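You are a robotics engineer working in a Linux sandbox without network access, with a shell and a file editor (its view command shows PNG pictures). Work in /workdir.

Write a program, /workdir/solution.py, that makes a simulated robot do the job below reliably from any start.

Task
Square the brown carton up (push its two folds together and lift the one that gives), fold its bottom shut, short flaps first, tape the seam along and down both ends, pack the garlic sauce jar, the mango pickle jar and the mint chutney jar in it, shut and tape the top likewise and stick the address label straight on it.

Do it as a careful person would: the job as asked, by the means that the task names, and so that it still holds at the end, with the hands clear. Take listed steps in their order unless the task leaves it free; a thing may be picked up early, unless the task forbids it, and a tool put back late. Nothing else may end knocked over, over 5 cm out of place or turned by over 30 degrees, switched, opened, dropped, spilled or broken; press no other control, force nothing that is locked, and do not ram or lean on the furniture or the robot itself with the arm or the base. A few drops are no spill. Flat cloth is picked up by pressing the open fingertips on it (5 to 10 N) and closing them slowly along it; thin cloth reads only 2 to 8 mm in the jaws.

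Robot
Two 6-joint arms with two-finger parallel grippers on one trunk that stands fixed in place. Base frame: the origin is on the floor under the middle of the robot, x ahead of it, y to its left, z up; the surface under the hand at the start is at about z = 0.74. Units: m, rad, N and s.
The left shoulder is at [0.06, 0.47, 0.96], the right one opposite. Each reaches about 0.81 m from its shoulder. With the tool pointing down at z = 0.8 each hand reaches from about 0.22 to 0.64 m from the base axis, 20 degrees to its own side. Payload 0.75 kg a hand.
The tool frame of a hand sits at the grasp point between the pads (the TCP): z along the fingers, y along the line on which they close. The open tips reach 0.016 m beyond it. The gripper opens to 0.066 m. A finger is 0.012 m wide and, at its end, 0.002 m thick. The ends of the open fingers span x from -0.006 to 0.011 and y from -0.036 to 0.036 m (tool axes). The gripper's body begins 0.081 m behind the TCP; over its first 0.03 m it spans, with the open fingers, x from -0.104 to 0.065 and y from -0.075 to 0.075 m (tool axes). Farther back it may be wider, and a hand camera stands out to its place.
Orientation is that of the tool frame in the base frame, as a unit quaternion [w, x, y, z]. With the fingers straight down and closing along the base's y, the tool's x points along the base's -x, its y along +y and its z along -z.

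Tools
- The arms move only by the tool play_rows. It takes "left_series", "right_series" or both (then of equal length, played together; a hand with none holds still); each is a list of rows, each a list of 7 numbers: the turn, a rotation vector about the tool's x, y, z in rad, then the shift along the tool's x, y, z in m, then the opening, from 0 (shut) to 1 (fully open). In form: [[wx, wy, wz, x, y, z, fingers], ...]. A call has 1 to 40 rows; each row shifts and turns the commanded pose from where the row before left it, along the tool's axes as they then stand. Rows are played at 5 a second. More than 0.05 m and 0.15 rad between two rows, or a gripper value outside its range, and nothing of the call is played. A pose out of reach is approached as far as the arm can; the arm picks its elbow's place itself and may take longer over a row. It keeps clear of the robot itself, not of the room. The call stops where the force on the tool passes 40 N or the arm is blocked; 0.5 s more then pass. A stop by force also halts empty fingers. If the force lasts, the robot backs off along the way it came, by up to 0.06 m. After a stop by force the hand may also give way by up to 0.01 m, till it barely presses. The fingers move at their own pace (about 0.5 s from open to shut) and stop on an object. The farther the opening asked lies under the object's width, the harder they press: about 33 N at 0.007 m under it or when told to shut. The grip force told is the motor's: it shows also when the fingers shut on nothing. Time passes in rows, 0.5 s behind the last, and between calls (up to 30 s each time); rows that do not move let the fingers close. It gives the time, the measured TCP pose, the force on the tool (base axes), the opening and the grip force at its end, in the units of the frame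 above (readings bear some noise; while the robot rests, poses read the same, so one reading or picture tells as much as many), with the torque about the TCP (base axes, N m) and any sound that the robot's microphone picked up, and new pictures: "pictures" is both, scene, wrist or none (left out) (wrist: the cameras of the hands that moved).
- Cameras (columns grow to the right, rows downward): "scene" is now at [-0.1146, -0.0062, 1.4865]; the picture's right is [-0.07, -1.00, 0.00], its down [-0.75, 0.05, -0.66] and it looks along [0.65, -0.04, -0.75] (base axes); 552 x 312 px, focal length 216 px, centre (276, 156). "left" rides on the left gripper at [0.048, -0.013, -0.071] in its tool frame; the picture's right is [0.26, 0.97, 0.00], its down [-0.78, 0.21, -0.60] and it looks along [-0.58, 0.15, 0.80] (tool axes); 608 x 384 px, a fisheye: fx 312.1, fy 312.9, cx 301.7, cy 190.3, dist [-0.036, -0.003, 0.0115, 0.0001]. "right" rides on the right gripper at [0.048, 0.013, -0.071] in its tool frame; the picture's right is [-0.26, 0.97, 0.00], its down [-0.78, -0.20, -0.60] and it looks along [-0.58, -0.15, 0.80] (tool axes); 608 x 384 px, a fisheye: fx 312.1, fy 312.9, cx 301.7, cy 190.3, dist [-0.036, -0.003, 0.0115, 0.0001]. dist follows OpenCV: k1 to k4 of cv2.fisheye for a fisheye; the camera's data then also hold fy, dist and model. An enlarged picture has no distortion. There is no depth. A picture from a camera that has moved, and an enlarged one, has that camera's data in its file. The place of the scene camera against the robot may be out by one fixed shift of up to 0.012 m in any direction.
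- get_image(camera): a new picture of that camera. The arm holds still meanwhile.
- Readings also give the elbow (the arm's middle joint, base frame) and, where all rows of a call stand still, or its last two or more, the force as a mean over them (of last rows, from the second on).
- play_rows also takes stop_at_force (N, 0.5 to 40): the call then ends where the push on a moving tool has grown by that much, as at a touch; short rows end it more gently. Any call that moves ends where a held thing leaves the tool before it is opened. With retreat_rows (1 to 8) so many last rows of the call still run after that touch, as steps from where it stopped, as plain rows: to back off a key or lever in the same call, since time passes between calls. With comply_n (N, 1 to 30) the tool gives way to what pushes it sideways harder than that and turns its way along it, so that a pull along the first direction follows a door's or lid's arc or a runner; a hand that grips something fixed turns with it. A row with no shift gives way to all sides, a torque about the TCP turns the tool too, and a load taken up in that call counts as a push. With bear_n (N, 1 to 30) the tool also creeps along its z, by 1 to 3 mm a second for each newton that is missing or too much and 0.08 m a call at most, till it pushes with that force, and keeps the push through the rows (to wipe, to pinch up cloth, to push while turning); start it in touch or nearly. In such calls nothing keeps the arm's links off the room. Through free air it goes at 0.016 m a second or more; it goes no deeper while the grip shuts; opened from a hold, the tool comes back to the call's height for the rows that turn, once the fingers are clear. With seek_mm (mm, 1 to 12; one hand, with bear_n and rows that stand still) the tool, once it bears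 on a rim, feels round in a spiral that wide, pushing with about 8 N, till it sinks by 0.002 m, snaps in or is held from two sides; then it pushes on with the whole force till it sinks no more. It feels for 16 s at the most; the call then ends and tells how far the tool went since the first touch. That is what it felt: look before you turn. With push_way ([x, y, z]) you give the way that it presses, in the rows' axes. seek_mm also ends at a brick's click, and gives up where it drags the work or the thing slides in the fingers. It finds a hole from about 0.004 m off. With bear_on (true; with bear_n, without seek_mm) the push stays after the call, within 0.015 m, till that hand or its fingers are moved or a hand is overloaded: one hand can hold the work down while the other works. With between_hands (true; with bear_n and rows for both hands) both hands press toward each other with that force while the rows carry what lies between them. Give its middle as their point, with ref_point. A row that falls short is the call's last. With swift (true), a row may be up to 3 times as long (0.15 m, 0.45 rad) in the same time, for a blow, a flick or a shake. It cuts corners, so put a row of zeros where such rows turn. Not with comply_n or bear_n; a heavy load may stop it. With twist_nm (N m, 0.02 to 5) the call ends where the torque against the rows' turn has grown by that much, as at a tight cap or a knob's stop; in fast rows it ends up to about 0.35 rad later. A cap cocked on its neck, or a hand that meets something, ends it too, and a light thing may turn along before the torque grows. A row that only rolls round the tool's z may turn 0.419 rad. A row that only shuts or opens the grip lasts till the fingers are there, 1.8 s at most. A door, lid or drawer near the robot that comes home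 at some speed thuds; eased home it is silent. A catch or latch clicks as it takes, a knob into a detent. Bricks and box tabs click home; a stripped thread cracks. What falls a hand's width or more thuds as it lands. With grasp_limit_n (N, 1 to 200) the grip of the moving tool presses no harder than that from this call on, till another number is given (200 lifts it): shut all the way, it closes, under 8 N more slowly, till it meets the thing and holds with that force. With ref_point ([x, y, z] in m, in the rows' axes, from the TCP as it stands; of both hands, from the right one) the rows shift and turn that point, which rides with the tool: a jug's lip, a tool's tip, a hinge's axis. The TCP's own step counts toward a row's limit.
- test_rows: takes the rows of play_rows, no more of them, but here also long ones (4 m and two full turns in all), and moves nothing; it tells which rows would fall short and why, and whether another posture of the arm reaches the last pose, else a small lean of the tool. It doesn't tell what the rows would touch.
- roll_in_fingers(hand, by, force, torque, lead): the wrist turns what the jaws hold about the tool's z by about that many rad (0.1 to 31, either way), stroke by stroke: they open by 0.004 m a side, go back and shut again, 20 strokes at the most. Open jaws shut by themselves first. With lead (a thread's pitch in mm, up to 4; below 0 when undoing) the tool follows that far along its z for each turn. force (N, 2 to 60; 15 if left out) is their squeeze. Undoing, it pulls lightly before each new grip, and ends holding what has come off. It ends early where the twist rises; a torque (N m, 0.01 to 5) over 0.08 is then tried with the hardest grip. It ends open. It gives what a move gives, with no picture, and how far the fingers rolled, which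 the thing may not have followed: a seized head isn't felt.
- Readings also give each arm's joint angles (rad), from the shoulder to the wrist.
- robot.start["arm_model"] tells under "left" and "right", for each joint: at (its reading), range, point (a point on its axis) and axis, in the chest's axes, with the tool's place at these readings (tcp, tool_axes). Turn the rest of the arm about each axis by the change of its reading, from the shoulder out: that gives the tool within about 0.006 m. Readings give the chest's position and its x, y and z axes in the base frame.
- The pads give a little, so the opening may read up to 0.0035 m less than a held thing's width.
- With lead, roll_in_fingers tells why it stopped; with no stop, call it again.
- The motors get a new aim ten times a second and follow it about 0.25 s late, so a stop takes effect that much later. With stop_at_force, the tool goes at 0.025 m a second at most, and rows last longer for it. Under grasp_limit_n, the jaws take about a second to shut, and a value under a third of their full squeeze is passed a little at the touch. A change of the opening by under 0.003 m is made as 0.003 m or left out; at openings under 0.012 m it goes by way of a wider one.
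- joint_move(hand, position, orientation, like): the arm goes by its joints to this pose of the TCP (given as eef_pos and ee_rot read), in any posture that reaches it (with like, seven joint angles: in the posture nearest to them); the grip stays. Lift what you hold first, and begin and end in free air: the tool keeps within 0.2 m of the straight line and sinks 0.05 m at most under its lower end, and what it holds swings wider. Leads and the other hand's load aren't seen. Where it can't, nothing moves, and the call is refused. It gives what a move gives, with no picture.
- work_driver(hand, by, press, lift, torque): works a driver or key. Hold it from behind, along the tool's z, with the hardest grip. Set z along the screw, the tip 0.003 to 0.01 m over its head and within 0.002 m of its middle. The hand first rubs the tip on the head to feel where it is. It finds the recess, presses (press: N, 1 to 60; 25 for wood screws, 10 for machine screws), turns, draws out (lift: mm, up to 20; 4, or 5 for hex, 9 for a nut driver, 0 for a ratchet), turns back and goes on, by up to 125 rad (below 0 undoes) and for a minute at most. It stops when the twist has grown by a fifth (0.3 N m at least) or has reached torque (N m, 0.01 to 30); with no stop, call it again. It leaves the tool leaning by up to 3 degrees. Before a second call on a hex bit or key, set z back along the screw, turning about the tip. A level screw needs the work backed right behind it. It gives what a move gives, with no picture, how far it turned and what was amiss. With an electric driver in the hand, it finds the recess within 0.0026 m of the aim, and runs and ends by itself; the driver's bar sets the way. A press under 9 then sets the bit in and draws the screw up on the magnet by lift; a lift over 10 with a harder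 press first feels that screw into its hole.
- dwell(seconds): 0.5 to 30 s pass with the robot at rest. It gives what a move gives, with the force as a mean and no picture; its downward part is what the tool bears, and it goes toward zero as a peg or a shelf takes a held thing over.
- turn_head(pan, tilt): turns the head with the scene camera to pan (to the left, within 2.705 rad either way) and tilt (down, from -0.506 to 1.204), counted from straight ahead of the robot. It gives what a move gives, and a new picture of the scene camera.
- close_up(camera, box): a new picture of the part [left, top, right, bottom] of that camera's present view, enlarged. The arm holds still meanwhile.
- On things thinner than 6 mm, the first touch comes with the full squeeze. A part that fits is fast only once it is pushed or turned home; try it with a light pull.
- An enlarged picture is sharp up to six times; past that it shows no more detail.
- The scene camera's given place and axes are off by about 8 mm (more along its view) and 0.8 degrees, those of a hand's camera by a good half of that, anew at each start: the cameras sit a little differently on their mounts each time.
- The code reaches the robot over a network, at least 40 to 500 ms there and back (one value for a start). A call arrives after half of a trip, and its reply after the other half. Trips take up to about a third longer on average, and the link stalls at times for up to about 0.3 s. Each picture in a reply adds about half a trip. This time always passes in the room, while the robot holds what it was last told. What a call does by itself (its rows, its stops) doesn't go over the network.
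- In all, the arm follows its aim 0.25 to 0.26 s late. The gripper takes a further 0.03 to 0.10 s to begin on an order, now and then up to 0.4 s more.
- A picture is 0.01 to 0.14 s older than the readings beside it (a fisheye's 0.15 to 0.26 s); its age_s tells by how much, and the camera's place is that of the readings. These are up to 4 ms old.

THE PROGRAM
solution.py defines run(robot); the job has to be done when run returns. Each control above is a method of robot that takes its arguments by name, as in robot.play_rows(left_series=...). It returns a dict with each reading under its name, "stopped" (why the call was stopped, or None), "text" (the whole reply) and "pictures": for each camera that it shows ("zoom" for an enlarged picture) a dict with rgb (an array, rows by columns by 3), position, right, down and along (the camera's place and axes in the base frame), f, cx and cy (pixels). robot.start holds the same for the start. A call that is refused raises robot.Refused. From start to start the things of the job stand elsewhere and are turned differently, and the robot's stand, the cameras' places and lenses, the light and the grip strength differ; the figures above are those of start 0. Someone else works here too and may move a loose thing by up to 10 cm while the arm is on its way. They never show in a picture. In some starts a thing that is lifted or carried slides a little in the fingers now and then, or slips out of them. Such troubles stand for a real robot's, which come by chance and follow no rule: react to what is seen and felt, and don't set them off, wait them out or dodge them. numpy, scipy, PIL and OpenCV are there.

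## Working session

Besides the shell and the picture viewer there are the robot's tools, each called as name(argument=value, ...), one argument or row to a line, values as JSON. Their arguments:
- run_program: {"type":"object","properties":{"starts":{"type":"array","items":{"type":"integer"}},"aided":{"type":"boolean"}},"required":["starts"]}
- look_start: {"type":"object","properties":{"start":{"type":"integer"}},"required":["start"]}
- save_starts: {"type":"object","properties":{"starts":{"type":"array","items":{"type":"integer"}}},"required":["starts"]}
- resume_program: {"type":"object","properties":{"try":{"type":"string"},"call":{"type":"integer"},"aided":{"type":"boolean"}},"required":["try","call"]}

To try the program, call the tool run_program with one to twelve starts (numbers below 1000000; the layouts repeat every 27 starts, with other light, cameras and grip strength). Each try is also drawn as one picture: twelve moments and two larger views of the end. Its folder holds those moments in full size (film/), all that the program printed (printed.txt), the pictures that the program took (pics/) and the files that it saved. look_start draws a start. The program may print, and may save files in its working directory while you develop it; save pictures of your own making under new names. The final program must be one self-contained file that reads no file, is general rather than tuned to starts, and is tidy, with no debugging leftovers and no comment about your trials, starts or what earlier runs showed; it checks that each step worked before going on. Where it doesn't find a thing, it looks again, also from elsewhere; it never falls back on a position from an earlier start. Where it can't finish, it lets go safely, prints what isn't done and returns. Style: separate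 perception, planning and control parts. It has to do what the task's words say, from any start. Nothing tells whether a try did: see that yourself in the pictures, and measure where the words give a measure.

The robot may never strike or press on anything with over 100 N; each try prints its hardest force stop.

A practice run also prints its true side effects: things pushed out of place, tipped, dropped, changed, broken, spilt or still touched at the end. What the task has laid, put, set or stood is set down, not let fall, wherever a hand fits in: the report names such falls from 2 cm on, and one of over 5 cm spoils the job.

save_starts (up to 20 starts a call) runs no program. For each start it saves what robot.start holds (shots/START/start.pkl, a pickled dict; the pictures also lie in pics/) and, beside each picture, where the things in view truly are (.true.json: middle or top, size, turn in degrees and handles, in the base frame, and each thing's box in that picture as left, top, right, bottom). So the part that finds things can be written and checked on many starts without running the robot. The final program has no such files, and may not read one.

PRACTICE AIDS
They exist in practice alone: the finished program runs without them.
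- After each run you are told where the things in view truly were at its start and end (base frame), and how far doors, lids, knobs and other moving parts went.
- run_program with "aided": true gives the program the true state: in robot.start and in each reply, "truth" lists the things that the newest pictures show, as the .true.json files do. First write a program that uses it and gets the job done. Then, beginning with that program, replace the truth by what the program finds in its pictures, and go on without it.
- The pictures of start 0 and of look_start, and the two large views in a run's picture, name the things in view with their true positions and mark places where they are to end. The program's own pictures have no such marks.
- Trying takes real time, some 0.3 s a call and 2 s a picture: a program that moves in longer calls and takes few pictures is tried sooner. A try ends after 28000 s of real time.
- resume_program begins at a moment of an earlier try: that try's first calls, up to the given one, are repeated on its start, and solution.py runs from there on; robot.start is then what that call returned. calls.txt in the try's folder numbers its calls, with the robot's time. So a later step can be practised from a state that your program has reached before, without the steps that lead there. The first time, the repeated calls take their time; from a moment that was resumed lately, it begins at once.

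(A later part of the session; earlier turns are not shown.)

```bash
cd /workdir; sed -n 1,290p src/g_job.py
```

```text
from b_control import *
from f_table import *

# ======================================================================
# Control: moving about the table
# ======================================================================

class Worker:
    """Moves the hands about the table without touching what is known to be on it."""

    def __init__(self, robot):
        self.arms = Arms(robot)
        self.eyes = Eyes(robot, self.arms)
        self.table = Table(self.eyes)

    def balls(self, hand, q=None, opening=0.0):
        arm = self.arms.arm[hand]
        return arm_balls(hand, arm.aim if q is None else q, max(opening, self.arms.gap(hand) / JAW), arm.load)

    def routes(self, goals, grips):
        """Free routes to these joint angles for one arm after the other, in the order given."""
        blocks = self.table.all_blocks() + [TABLE_TOP]
        where, routes = {h: self.arms.arm[h].aim for h in HANDS}, {}
        for h, goal in goals:
            other = self.balls(OTHER[h], where[OTHER[h]], grips[OTHER[h]])

            def gap(q):
                balls = self.balls(h, q, grips[h])
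                return min(room_gap(balls, blocks), own_gap(h, balls), ball_gap(balls, other))

            routes[h], where[h] = find_route(where[h], goal, gap), goal
        return routes

    def go(self, left=None, right=None, grips=None):
        """Bring the arms to these joint angles by free ways, together where that is safe. Fingers that hold something stay shut."""
        goals = [(h, q) for h, q in zip(HANDS, (left, right)) if q is not None]
        grips = {h: arm.opening if arm.holds else (grips or {}).get(h, arm.opening) for h, arm in self.arms.arm.items()}
        try:
            routes = self.routes(goals, grips)
        except Trouble:
            routes = self.routes(goals[::-1], grips)
        swept = [np.vstack([self.balls(h, q, grips[h]) for a, b in zip([self.arms.arm[h].aim] + r, r) for q in between(a, b, 0.2)])
                 for h, r in routes.items()]
        for turn in [routes] if len(routes) == 2 and ball_gap(*swept) > 0.02 else [{h: r} for h, r in routes.items()]:
            self.arms.swing(**turn, grips=grips)

    def away(self, hand):
        return np.abs(self.arms.arm[hand].aim - postures(hand, HOME[hand])[0]).max() > 0.1

    def home(self, *hands):
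        self.go(**{h: postures(h, HOME[h])[0] for h in hands or HANDS if self.away(h)})

    def start(self, *ways):
        """Bring the hands to where these ways begin."""
        self.go(**{way.hand: way.path[0] for way in ways}, grips={way.hand: way.grips[0] for way in ways})
        for way in ways:
            self.arms.settle(way.hand)

    def lead(self, ways, first, last=None, speed=0.06):
        """Lead the hands through a stretch of their ways."""
        self.arms.trace(**{way.hand: way.poses[first:last] for way in ways}, speed=speed, grips={way.hand: way.grips[first:last] for way in ways})

    def press(self, hand, T, force):
        """Touch down at a pose and bear on it."""
        self.arms.trace(**{hand: [T] + self.arms.bearing(hand, [T], -force * Z)}, speed=0.045)

    def approach(self, plan, find, hover):
        """Bring a hand along its way to a thing, up to the pose hover(way). It looks again as it goes, since things get moved."""
        way = plan()
        for _ in range(4):
            self.start(way)
            hand, moved = way.hand, find(way.hand)
            way = plan()
            if moved < 0.02 and np.abs(way.path[0] - self.arms.arm[hand].aim).max() < 0.2:
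                self.arms.move(**{hand: hover(way)}, speed=0.12)
                self.arms.settle(hand)
                if find(hand) < 0.007:
                    return way
                self.arms.move(**{hand: way.poses[0]}, speed=0.12)
                way = plan()
        raise Trouble("a thing does not stay where it is seen")

    def meet_carton(self, plan):
        """Bring the hands to the start of the ways that a plan gives. If the carton is moved meanwhile, plan again."""
        table = self.table
        for _ in range(3):
            before, ways = table.carton, plan()
            self.start(*ways)
            if table.carton_is_still():
                return ways
            self.home()
            table.find_carton()
            if alike(before.K, table.carton.K):
                self.start(*ways)
                return ways
        raise Trouble("the carton does not stay where it is seen")

    def withdraw(self, hand):
        """Draw a hand back and up from wherever it is."""
        arms = self.arms
        arms.rest(hand)
        if arms.arm[hand].holds == "carton":
            arms.release(hand, 0.45)
        T = arms.aim(hand)
        for back, up in ((0.02, 0.1), (0.05, 0.08), (0.0, 0.06), (0.03, 0.02)):
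            try:
                return arms.trace(**{hand: [shifted(T, -back * T[:3, 2] + rise * Z) for rise in (0.005, up)]}, speed=0.08)
            except Trouble:
                pass


# ======================================================================
# Control: the job
# ======================================================================

class Job(Worker):
    """The steps of the job. Each goes by what is seen, so it can be taken again after trouble."""

    def __init__(self, robot):
        super().__init__(robot)
        self.gun_place = self.gauge = self.jar_slant = self.label_flip = None
        self.fold_heights = itertools.cycle((0.0, -0.0012, 0.0013))
        self.taped = set()

    def steps(self):
        return [("looking the table over", self.look_round), ("squaring the carton up", self.square_up),
                ("folding the bottom shut", self.fold), ("taping the bottom", self.tape),
                ("turning the carton over", self.turn_over), ("packing the jars", self.pack),
                ("folding the top shut", self.fold), ("taping the top", lambda: self.tape(last=True)),
                ("sticking the label on", self.stick_label)]

    def run(self):
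        steps = self.steps()
        for i, (name, step) in enumerate(steps):
            if not self.attempt(name, step):
                self.give_up()
                return print("Not done: " + ", ".join(name for name, _ in steps[i:]))
        print("The carton is packed, taped and labelled.")

    def attempt(self, name, step, tries=5):
        for turn in range(tries):
            try:
                if turn:
                    self.recover()
                step()
                return True
            except (Trouble, self.arms.robot.Refused) as trouble:
                print(f"Trouble in {name}: {trouble}")
        return False

    def let_go(self):
        """Get clear, and put down what the hands hold where it came from."""
        for hand in HANDS:
            if self.away(hand):
                self.withdraw(hand)
        for hand, name in zip(HANDS, self.arms.held()):
            if name in self.table.jars:
                self.home(OTHER[hand])
                self.stand_jar(hand, self.table.jars[name], self.jar_slant)
            elif name == "tape gun":
                self.lay_gun(self.table.gun)
        self.home()

    def recover(self):
        self.let_go()
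        if self.table.carton is not None:
            self.table.find_all()

    def give_up(self):
        try:
            self.let_go()
            if self.gun_place is not None and apart(self.table.gun, self.gun_place)[0] > 0.03:
                self.take_gun()
                self.lay_gun(self.gun_place)
                self.home()
        except (Trouble, self.arms.robot.Refused) as trouble:
            print(f"Trouble in letting go: {trouble}")

    # ---- looking round

    def look_round(self):
        """Find the things, and from views of the flat carton learn where the cameras and hands truly are."""
        arms, eyes, table = self.arms, self.eyes, self.table
        self.home()
        eyes.open()
        table.survey()
        calibration = eyes.calibration
        calibration.seen_carton = table.carton
        calibration.add("scene", None, table.view_of_carton())
        for hand in HANDS:
            arms.set_zero(hand, np.zeros(6))
            for q in plan_views(hand, calibration.mount(hand), table.carton.middle(), table.all_blocks(), self.balls(OTHER[hand])):
                self.go(**{hand: q})
                arms.dwell(0.5)
                calibration.add(hand, eyes.joints(hand), eyes.look(hand))
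            self.home(hand)
        calibration.drop_strays()
        table.survey()
        if not alike(table.carton.K, calibration.carton().K, 0.4) or min(sum(look[0] == h for look in calibration.looks) for h in HANDS) < 5:
            raise Trouble("the views of the carton do not agree")
        for hand in HANDS:
            arms.set_zero(hand, calibration.zero(hand))
        self.gun_place = table.gun

    # ---- moving the carton

    def bring(self, station):
        """See that the carton is where a kind of work can be done on it."""
        table, least = self.table, 0.75 * station.enough
        for _ in range(4):
            if station.merit(table.carton, table.blocks(), table.edge) > least:
                return
            goal, merit = station.place(table.carton, table.blocks(), table.edge)
            if merit < 0.6 * station.enough and self.move_gun_aside():
                continue
            if merit <= 0:
                raise Trouble("there is no place for the carton where the hands can work on it")
            self.carry(goal)
            least = min(0.05, merit / 2)
        raise Trouble("the carton does not come to its place")

    def carry(self, goal):
        """Bring the carton to a goal: flat, under the fingertips; else by a flap."""
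        arms, table = self.arms, self.table
        way, = self.meet_carton(lambda: [best_way(plan_move(table.carton, goal, table.blocks()), "move the carton")])
        hand, before = way.hand, table.carton
        arms.move(**{hand: shifted(way.poses[1], 0.01 * Z) if before.flat() else way.poses[1]}, speed=0.08)
        if before.flat():
            self.press(hand, way.poses[1], 8.0)
            table.expect(goal, before)
            arms.trace(**{hand: arms.bearing(hand, way.poses[2:-1], -8.0 * Z)}, speed=0.06)
        else:
            arms.grasp(hand, "carton", 0.0012, 0.006)
            table.expect(goal.upright(), before)
            arms.trace(**{hand: [shifted(T, 0.004 * Z) for T in way.poses[1:-1]]}, speed=0.12)
            arms.move(**{hand: way.poses[-2]}, speed=0.05)
            arms.release(hand, way.grips[0])
        arms.move(**{hand: way.poses[-1]}, speed=0.1)
        self.home()
        table.find_carton()

    def turn_over(self):
        """Lay the carton on its side between both hands, then stand it on its shut end."""
        arms, table = self.arms, self.table
        if table.carton.stands() and min(table.carton.lower) < 45:
            goal = plan_turning(table.carton, table.blocks(), table.edge)
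            ways = self.meet_carton(lambda: plan_roll(table.carton.path_to(goal, -90), table.blocks()))
            pushes = np.array([c.K[:3, 0] * 10.0 * (gap == 0) for c, gap in squeeze_steps(table.carton.path_to(goal, -90))])
            table.expect(goal, table.carton)
            arms.trace(*(arms.bearing(way.hand, way.poses, side * pushes)[1:] for way, side in zip(ways, (1, -1))), speed=0.07)
            self.home()
            table.find_carton()
            if table.carton.stands():
                raise Trouble("the carton has not turned")
        self.bring(PACKING)

    # ---- squaring up

    def square_up(self):
        table = self.table
        if table.carton.square < 76:
            if table.carton.flat():
                self.bring(SQUARING)
            tube = self.meet_carton(lambda: plan_squaring(table.carton, table.blocks()))[0].note
            square, outcomes = max(table.carton.square, 2.0), tube.outcomes(table.carton)
            table.expect(*outcomes)
            self.touch_folds(tube, square)
            self.bend(tube, self.lift_fold(tube) if square < 25 else (square, 0.0))
            self.home()
            table.find_carton(0.06)
        if table.carton.square < 76:
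            raise Trouble("the carton has not stayed square")

    def touch_folds(self, tube, square):
        """Feel for the table beside both folds. Then hold the right fingertip at its fold's height and slide the carton against it."""
        arms = self.arms
        arms.move(*tube.beside(0.02))
        for depth in (0.005, 0.009, 0.013):
            arms.move(*tube.beside(-depth), speed=0.04)
            if min(arms.miss(h)[2] for h in HANDS) > 0.0025:
                break
        left, right = (arms.spot(h, tube.TIPS[h])[2] - TABLE for h in HANDS)
        fold = HINGE_LONG * X + tube.right_fold(square) + (right + next(self.fold_heights)) * Z
        arms.move(tube.left([-0.012, 0, left - 0.002]), tube.right([HINGE_LONG + HINGE_SHORT + 0.012, 0, fold[2] + 0.012]), speed=0.1)
        arms.move(right=tube.right(fold + 0.01 * X), speed=0.03)
        arms.settle("right", along=Z, within=0.001)
        arms.rest("right")
        arms.move(left=tube.left([0.02, 0, left - 0.002]), speed=0.03)
        arms.rest("left")
        tube.align(*(arms.spot(h, tube.TIPS[h]) for h in HANDS), square)
```

```bash
cd /workdir; sed -n 291,565p src/g_job.py; cat src/f_table.py
```

```text
    def lift_fold(self, tube):
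        """Push the folds together and lift the right one till the carton gives. Gives the angle and the squeeze that it took."""
        arms = self.arms

        def span():
            return np.linalg.norm(np.subtract(*(arms.spot(h, tube.TIPS[h]) for h in HANDS)))

        flat = span()
        for square, squeeze in tube.LIFT:
            arms.move(right=tube.hands(square, 0, squeeze)[1], speed=0.03)
            if square > 18 and span() < flat - 0.007:
                return square, squeeze
        arms.move(right=tube.hands(3, 0, 0.0)[1], speed=0.05)
        raise Trouble("the carton does not give")

    def bend(self, tube, reached):
        """Bend the walls well past square, since they spring back, and ease them off."""
        arms, last = self.arms, np.array([reached[0], 0, reached[1], 0, 0])
        for key in [key for key in tube.BEND if key[0] > reached[0] + 5] + list(tube.EASE):
            arms.follow(*zip(*(tube.hands(*k) for k in np.linspace(last, key, 6)[1:])))
            last = key
            if key == tube.BEND[-1]:
                arms.dwell(15)
        for hands, speed in zip(tube.leave(), (0.04, 0.15)):
            arms.move(*hands, speed=speed)

    # ---- folding

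    def fold(self):
        """Fold the upper flaps, the short ones first. The long ones are left ajar over them."""
        table = self.table
        for _ in range(7):
            upper = table.carton.upper
            shorts, longs = min(upper[LEFT], upper[RIGHT]), min(upper[FAR], upper[NEAR])
            if table.carton.stands() and longs > 33 and shorts > 72:
                self.taped = set()
                return
            if not table.carton.stands() or shorts < 30:
                self.bring(FOLDING)
                self.fold_shorts()
            elif shorts < 72 or longs < 7:
                self.bring(FOLDING)
                self.hook_longs()
            else:
                self.fold_longs()
            self.home()
            table.find_carton()
        raise Trouble("the flaps do not stay down")

    def fold_shorts(self):
        table = self.table
        ways = self.meet_carton(lambda: plan_shorts(table.carton, table.blocks()))
        table.expect(table.carton.but(upper=(0, 55, 0, 55)), table.carton)
        self.lead(ways, 1)

    def hook_longs(self):
        """Hold the short flaps down and start the long ones over them, from both ends at once."""
        table = self.table
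        ways = self.meet_carton(lambda: plan_hooks(table.carton, table.blocks()))
        across = table.carton.K[:3, 1]
        table.expect(table.carton.but(upper=(18, 82, 18, 82)), table.carton)
        for i in range(1, 6):
            self.lead(ways, i, i + 1, 0.05)
        self.arms.insist({way.hand: way.poses[5] for way in ways}, {"left": across, "right": -across})
        self.lead(ways, 6, speed=0.05)

    def fold_longs(self):
        table = self.table
        if merit_of(lambda: plan_longs(table.carton, table.blocks())) < 0.05:
            self.bring(FOLDING)
        ways = self.meet_carton(lambda: plan_longs(table.carton, table.blocks()))
        table.expect(table.carton.but(upper=AJAR), table.carton)
        self.lead(ways, 1, -1, 0.05)
        self.lead(ways, -1)

    # ---- jars

    def take_jar(self, hand, name, slant):
        arms, table = self.arms, self.table

        def plan():
            return best_way(plan_jar(hand, table.jars[name], slant, table.all_blocks(but=table.jars), table.jar_posts(but=[name])), "the " + name)

        way = self.approach(plan, lambda hand: table.find_jar(name, hand), lambda way: shifted(way.poses[1], 0.035 * Z))
        arms.move(**{hand: way.poses[1]}, speed=0.06)
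        arms.grasp(hand, name, 0.034, 0.045, held_balls(jar_grip(slant), JAR_BALLS))
        self.jar_slant = slant
        arms.move(**{hand: way.poses[0]}, speed=0.1)

    def set_jar(self, way):
        arms, hand = self.arms, way.hand
        self.go(**{hand: way.path[0]})
        arms.trace(**{hand: way.poses[1:-1] + [shifted(way.poses[-1], 0.05 * Z)]}, speed=0.12)
        arms.settle(hand)
        arms.move(**{hand: shifted(way.poses[-1], -0.002 * Z)}, speed=0.04)
        arms.release(hand, way.grips[0])
        arms.trace(**{hand: way.poses[::-1]}, speed=0.12)

    def stand_jar(self, hand, foot, slant):
        table, name = self.table, self.arms.arm[hand].holds
        self.set_jar(best_way(plan_jar(hand, foot, slant, table.all_blocks(but=table.jars), table.jar_posts()), "stand a jar down"))
        table.jars[name] = foot

    def pack(self):
        """Put the jars in with the right hand. Those that are too far for it, the left hand stands nearer first."""
        table = self.table
        while table.jars:
            self.bring(PACKING)
            name = min(table.jars, key=lambda n: np.linalg.norm(table.jars[n] - SHOULDER["right"]))
            slant = plan_packing(table.carton, table.blocks(), len(table.packed))[0].note[0]
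            others = table.all_blocks(but=table.jars)
            if merit_of(lambda: plan_jar("right", table.jars[name], slant, others, table.jar_posts(but=[name]))[:1]) < 0.35:
                relay = plan_relay(table.spots(), slant, table.all_blocks(but=[name, "board"]))
                self.take_jar("left", name, 20)
                self.stand_jar("left", relay, 20)
                self.home()
            self.take_jar("right", name, slant)
            way, = self.meet_carton(lambda: plan_packing(table.carton, table.blocks(), len(table.packed), slant))
            self.set_jar(way)
            table.confirm_packed(name, way.note[1], "right")
            self.home()
            table.find_carton()

    # ---- taping

    def find_gun(self, hand):
        """Find the gun again. If someone has moved it, the place that it belongs in has moved with it."""
        old, moved = self.table.gun, self.table.find_gun(hand)
        if moved > 0.02:
            self.gun_place = pose(self.gun_place[:3, 3] + self.table.gun[:3, 3] - old[:3, 3], self.table.gun[:3, :3] @ old[:3, :3].T @ self.gun_place[:3, :3])
        return moved

    def take_gun(self):
        arms, table = self.arms, self.table
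        way = self.approach(lambda: plan_gun(table.gun, GUN_GRIP, table.all_blocks(but=["tape gun"])), self.find_gun, lambda way: way.poses[1])
        arms.move(right=way.poses[2], speed=0.05)
        arms.grasp("right", "tape gun", 0.019, 0.025, held_balls(GUN_GRIP, GUN_BALLS))
        felt = np.linalg.inv(table.gun) @ arms.pose("right")
        grip = pose([felt[0, 3], GUN_GRIP[1, 3], felt[2, 3]], GUN_GRIP[:3, :3])
        self.gauge = GripGauge(self.eyes.look("right"), self.eyes.calibration.mount("right"), grip)
        arms.arm["right"].burden = (GUN_WEIGHT, apply(np.linalg.inv(grip), [0.02, 0, 0]))
        arms.trace(right=way.poses[1::-1], speed=0.1)

    def gun_grip(self):
        return self.gauge.read(self.eyes.look("right"))

    def lay_gun(self, place):
        arms, table = self.arms, self.table
        way = plan_gun(place, self.gun_grip(), table.all_blocks())
        self.go(right=way.path[0])
        arms.move(right=way.poses[1], speed=0.1)
        arms.move(right=way.poses[2], speed=0.04)
        arms.arm["right"].burden = None
        arms.move(right=way.poses[2])
        arms.release("right", way.grips[0])
        table.gun = place
        arms.trace(right=way.poses[1::-1], speed=0.1)
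        table.find_gun("right")

    def move_gun_aside(self):
        """Make room by laying the gun farther off for the time being. False if it is there already."""
        place = plan_gun_aside(self.gun_place, self.table.blocks(but=["tape gun"]))
        if self.table.gun[1, 3] < place[1, 3] + 0.025:
            return False
        self.take_gun()
        self.lay_gun(place)
        self.home()
        self.table.find_carton()
        return True

    def hold_lid(self, way):
        self.start(way)
        self.press("left", way.poses[1], 20.0)

    def leave_lid(self, way):
        self.arms.trace(left=way.poses[::-1], speed=0.06)
        self.home("left")

    def roll_tape(self, lid, first, last=None):
        """Lead the gun through a stretch of its stroke. Tape that sticks is heard to come off the roll; where it is silent, press harder."""
        arms, grip = self.arms, self.gun_grip()
        (poses, pushes), roller, harder = lid.stroke(grip), apply(np.linalg.inv(grip), ROLLER), 1.0
        for i in range(len(poses))[first:last]:
            harder = harder if pushes[i].any() else 1.0
            for more in (0.0, 0.3, 0.3) if i in lid.CELLS and i not in self.taped else (0.0,):
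                arms.heard, harder = [], min(harder + more, 1.9)
                arms.trace(right=arms.bearing("right", poses[i:i + 1], pushes[i] * harder, roller), speed=0.04)
                if "rip" in arms.heard:
                    self.taped.add(i)
                    break

    def tape(self, last=False):
        """Lay one strip from the right wall over the seam to the left wall."""
        arms, table = self.arms, self.table
        if not self.taped >= set(Lid.CELLS):
            if not self.taped:
                self.bring(TAPING)
            self.take_gun()
            grip, holds = self.gun_grip(), []

            def plan():
                stroke, *holds[:] = plan_taping(table.carton, grip, table.blocks())
                return stroke, holds[0]

            self.meet_carton(plan)
            lid = Lid(table.carton)
            table.expect(table.carton.but(upper=SHUT), table.carton)
            self.hold_lid(holds[0])
            self.roll_tape(lid, 1, lid.FIRST)
            arms.settle("right", 0.01 * lid.T[:3, 0])
            self.roll_tape(lid, lid.FIRST, lid.TACKED)
            self.leave_lid(holds[0])
            self.roll_tape(lid, lid.TACKED, lid.CROSSED)
            self.hold_lid(holds[1])
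            self.roll_tape(lid, lid.CROSSED, lid.OVER)
            arms.settle("right", 0.008 * Z)
            self.roll_tape(lid, lid.OVER)
            self.leave_lid(holds[1])
            self.lay_gun(self.gun_place if last else table.gun)
            self.home()
            table.find_carton()
        if not self.taped >= set(Lid.CELLS):
            raise Trouble("the tape has not stuck all along")
        if last and not alike(table.gun, self.gun_place, 2.5):
            self.take_gun()
            self.lay_gun(self.gun_place)
            self.home()
        table.expect(table.carton.but(upper=SHUT))

    # ---- label

    def peel_label(self):
        arms, table = self.arms, self.table
        way = self.approach(lambda: plan_peel(table.label, table.all_blocks(but=["label"])), table.find_label, lambda way: way.poses[1])
        arms.move(left=way.poses[2], speed=0.04)
        arms.grasp("left", "label", 0.0, 0.002, np.array([[0, 0, z, 0.035] for z in (0.03, 0.07)]))
        for T in way.poses[3:]:
            arms.move(left=T, speed=0.03)
        self.label_flip = way.note[1]

    def stick_label(self):
        """Lay the label on one long flap with the left hand, and press it on with the right."""
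        arms, table = self.arms, self.table
        if arms.arm["left"].holds != "label":
            self.peel_label()
        presses = []

        def plan():
            lay, *presses[:] = plan_label(table.carton, self.label_flip, table.blocks())
            return [lay]

        lay, = self.meet_carton(plan)
        press = presses[0]
        arms.move(left=lay.poses[1])
        arms.settle("left")
        arms.arm["left"].hold(None)
        arms.trace(left=lay.poses[2:5], speed=0.04)
        self.start(press)
        self.press("right", press.poses[1], 8.0)
        arms.trace(right=press.poses[2:4], speed=0.05)
        self.press("right", press.poses[4], 8.0)
        arms.follow(left=[lay.poses[5]] * 3, grips={"left": lay.grips[5]})
        arms.move(left=lay.poses[6], speed=0.03)
        arms.move(left=lay.poses[7], speed=0.08)
        self.home("left")
        arms.trace(right=press.poses[5:7], speed=0.05)
        self.press("right", press.poses[7], 8.0)
        arms.move(right=press.poses[8], speed=0.06)
        self.home()
        table.confirm_label(lay.note)


def run(robot):
    Job(robot).run()
from e_see import *

# ======================================================================
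# Perception: the cameras and the table
# ======================================================================

class Eyes:
    """Takes pictures, and gives them as views from where the cameras truly are."""

    def __init__(self, robot, arms):
        self.robot, self.arms = robot, arms
        self.calibration = self.lens = self.tint = None

    def open(self):
        """Turn the head to the table, and learn its colour in each camera."""
        start = self.robot.start
        mounts = {h: np.linalg.inv(read_pose(start, h)) @ camera_pose(start["pictures"][h]) for h in HANDS}
        pictures = {"scene": self.arms.take(self.robot.turn_head(pan=-0.1, tilt=0.9))["pictures"]["scene"]}
        self.calibration = Calibration(mounts, camera_pose(pictures["scene"]))
        pictures.update({h: self._picture(h) for h in HANDS})
        self.lens = {name: View(picture, None, 0.0) for name, picture in pictures.items()}
        pictures["scene"] = self._picture("scene", *WHOLE_TABLE)
        self.tint = {name: table_tint([picture]) for name, picture in pictures.items()}

    def joints(self, name):
        return None if name == "scene" else self.arms.read_joints(name)

    def place(self, name):
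        return self.calibration.camera(name, self.joints(name))

    def _picture(self, name, point=None, half=None):
        if point is None or name != "scene":
            return self.arms.take(self.robot.get_image(camera=name))["pictures"][name]
        lens, T = self.lens[name], self.place(name)
        size = np.array(lens.rgb.shape[1::-1])
        reach = np.minimum(half * lens.f[0] / np.linalg.norm(point - T[:3, 3]) * size / size[0], size / 2)
        centre = np.clip(lens.project(point, T), reach, size - reach)
        box = np.clip(np.r_[centre - reach, centre + reach], 0, np.r_[size, size])
        return self.arms.take(self.robot.close_up(camera=name, box=box.tolist()))["pictures"]["zoom"]

    def look(self, name, point=None, half=None):
        """A view through a camera; through the scene camera, of this much to either side of a point."""
        picture = self._picture(name, point, half)
        given = self.calibration.given_scene if name == "scene" else camera_pose(picture)
        return View(picture, self.place(name) @ np.linalg.inv(given) @ camera_pose(picture), self.tint[name])


WHOLE_TABLE = (np.array([0.48, -0.08, 0.76]), 0.85)
BOARD_SIZE, LABEL_HEIGHT = np.array([0.23, 0.11, 0.009]), 0.075
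UNSEEN = [standing([0.7, 0], 0, [1.0, 2.4, 0.11]), standing([0.9, -0.1], 0, [0.6, 0.9, 0.28])]
CLUTTER = [standing([0.7, 0.8], 0, [0.5, 0.7, 0.04]), standing([0.7, -1.0], 0, [1.0, 0.7, 0.05]), standing([1.0, 0], 0, [0.44, 2.4, 0.14])]


class Table:
    """Where the things on the table were last seen."""

    def __init__(self, eyes):
        self.eyes = eyes
        self.edge = self.carton = self.gun = self.label = self.board = self.leaflet = None
        self.jars, self.packed = {}, []
        self.perhaps = []

    # ---- as obstacles

    def jar_posts(self, but=()):
        return [jar_post(foot) for name, foot in self.jars.items() if name not in (*but, *self.eyes.arms.held())]

    def blocks(self, but=()):
        """Blocks round all things but the carton, those named and those in the hands."""
        blocks = CLUTTER + self.jar_posts(but)
        if "board" not in but:
            blocks.append(standing(self.board[:3, 3], yaw_of(self.board[:3, 0]), BOARD_SIZE))
        blocks.append(Block(self.leaflet @ pose([0.0965, 0, 0.121], rot(Y, 30)), [0.046, 0.42, 0.306]))
        feeder = apply(self.label, [0.033 if "label" in but else 0.021, 0, 0])
        blocks.append(standing(feeder, yaw_of(self.label[:3, 0]), [0.118 if "label" in but else 0.142, 0.12, LABEL_HEIGHT - 0.004 * ("label" in but)]))
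        if "tape gun" not in (*but, *self.eyes.arms.held()):
            blocks += gun_blocks(self.gun)
        return blocks

    def all_blocks(self, but=()):
        return UNSEEN if self.carton is None else self.blocks(but) + [self.carton.block()]

    # ---- finding things

    def locate(self, look, T, within, turn):
        """The pose of a thing that was within this distance and turn of T. If it is not seen there, look wider, and from the hands."""
        for camera, reach in (("scene", within), ("scene", within + 0.15), ("left", within + 0.15), ("right", within + 0.15)):
            U = look.find(self.eyes.look(camera, T[:3, 3], max(1.9 * (look.size + reach), 0.2)), T, reach, turn)
            if U is not None and camera == "scene" and reach > 0.05:
                closer = look.find(self.eyes.look(camera, U[:3, 3], max(1.6 * look.size, 0.2)), U, 0.03, 7)
                U = U if closer is None else closer
            if U is not None:
                return U
        raise Trouble(f"the {look.name} is not to be seen")

    def survey(self):
        """Find everything, knowing only which part of the table each thing is kept on."""
        view = self.eyes.look("scene", *WHOLE_TABLE)
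        self.edge = find_edge(view)

        def anywhere(look, middle, within, turn):
            T = pose(middle, np.eye(3))
            U = look.find(view, T, within, turn)
            return self.locate(look, T, within, turn) if U is None else self.locate(look, U, 0.03, 7)

        self.leaflet = anywhere(LEAFLET_LOOK, [0.7, -0.1, TABLE], 0.25, 35)
        self.gun = anywhere(GUN_LOOK, [0.47, -0.44, GUN_HEIGHT], 0.22, 56)
        self.label = anywhere(LABEL_LOOK, [0.54, 0.23, TABLE + LABEL_HEIGHT], 0.22, 56)
        self.jars = {name: anywhere(look, [0.38, 0.24, TABLE + BOARD_SIZE[2]], 0.25, 0)[:3, 3] for name, look in JAR_LOOKS.items()}
        feet = np.array(list(self.jars.values()))
        row = np.linalg.svd(feet - feet.mean(axis=0))[2][0]
        self.board = pose([*feet.mean(axis=0)[:2], TABLE], rot(Z, yaw_of(row)))
        self.carton = lying_flat([0.45, -0.1], -90)
        self.find_carton(0.3, 60)

    def ground(self, point):
        """The spot under a point where a jar would stand."""
        on_board = (np.abs(apply(np.linalg.inv(self.board), point)[:2]) < BOARD_SIZE[:2] / 2).all()
        return np.array([point[0], point[1], TABLE + BOARD_SIZE[2] * on_board])

    def find_jar(self, name, hand=None):
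        """Find a jar again, through a hand's camera if that sees it. Gives how far it was from where it was thought to be."""
        old = self.jars[name]
        look, T = JAR_LOOKS[name], pose(old, np.eye(3))
        U = look.find(self.eyes.look(hand), T, 0.05, 0) if hand else None
        U = self.locate(look, T, 0.03, 0) if U is None else U
        if self.ground(U[:3, 3])[2] != old[2]:
            U = self.locate(look, pose(self.ground(U[:3, 3]), np.eye(3)), 0.03, 0)
        self.jars[name] = U[:3, 3]
        return float(np.linalg.norm(self.jars[name] - old))

    def confirm_packed(self, name, foot, hand):
        """See that a jar stands on this spot in the carton."""
        T = pose(foot, np.eye(3))
        if all(JAR_LOOKS[name].find(self.eyes.look(camera, foot, 0.2), T, 0.04, 0) is None for camera in (hand, "scene")):
            raise Trouble(f"the {name} is not to be seen in the carton")
        del self.jars[name]
        self.packed.append(name)

    def spots(self):
        """Spots between the arms where a jar can stand, on the table or on the board."""
        grid = np.array([self.ground([x, y, 0]) for x in np.arange(self.edge + 0.045, 0.5, 0.02) for y in np.arange(-0.1, 0.13, 0.02)])
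        beyond = (np.abs(apply(np.linalg.inv(self.board), grid)[:, :2]) - BOARD_SIZE[:2] / 2).max(axis=1)
        return grid[np.abs(beyond) > JAR_RADIUS + 0.008]

    def find_gun(self, hand=None):
        old = self.gun
        U = GUN_LOOK.find(self.eyes.look(hand), old, 0.04, 7) if hand else None
        self.gun = self.locate(GUN_LOOK, old, 0.03, 35) if U is None else U
        return float(np.linalg.norm(apply(self.gun, GUN_GRIP[:3, 3]) - apply(old, GUN_GRIP[:3, 3])))

    def find_label(self, hand=None):
        old = self.label
        U = LABEL_LOOK.find(self.eyes.look(hand), old, 0.03, 7) if hand else None
        self.label = self.locate(LABEL_LOOK, old, 0.03, 35) if U is None else U
        return float(np.linalg.norm(apply(self.label, LABEL_PINCH) - apply(old, LABEL_PINCH)))

    def expect(self, carton, *others):
        """Note how the carton is going to be, and how else it may turn out."""
        self.carton, self.perhaps = carton, others

    def find_carton(self, within=0.05, turn=28):
        """Find the carton again, within this distance and turn of a state that it is expected in."""
        states = [self.carton, *self.perhaps]
        for camera, reach, swing in (("scene", within, turn), ("scene", within + 0.15, 90), ("left", 0.2, 90), ("right", 0.2, 90)):
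            view = self.view_of_carton(None, camera, 1.8 * max(reach - 0.05, 0))
            found = [search_carton(view, state, reach, np.linspace(-swing, swing, 2 * (swing // 7) + 1)) for state in states]
            found = [c for c, score in sorted(found, key=lambda f: -f[1])[:3] if score > 0.4]
            if found and camera == "scene" and reach > 0.05:
                view = self.view_of_carton(found[0])
            carton, share = max((match_carton(view, c) for c in found), key=lambda f: f[1], default=(None, 0.0))
            if share > 0.5:
                return self.expect(carton)
        raise Trouble("the carton is not to be seen as it should be")

    def find_all(self):
        for name in self.jars:
            self.find_jar(name)
        self.find_gun()
        self.find_carton()

    def view_of_carton(self, carton=None, camera="scene", more=0.0):
        carton = carton or self.carton
        return self.eyes.look(camera, carton.middle(), 1.35 * np.linalg.norm(carton.block().half) + more)

    def carton_is_still(self):
        """Whether what the hands leave to be seen of the carton is where it was."""
        carton, share = fit_carton(self.view_of_carton(), self.carton, 0.008)
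        return share > 0.25 and alike(carton.K, self.carton.K)

    def confirm_label(self, place):
        """See that the label lies straight at this place on the carton."""
        seen = LABEL_LOOK.find(self.eyes.look("scene", place[:3, 3], 0.2), place, 0.04, 21)
        if seen is None or not alike(seen, pose(seen[:3, 3], place[:3, :3]), 1.4):
            raise Trouble("the label is not seen to lie straight on the carton")
```

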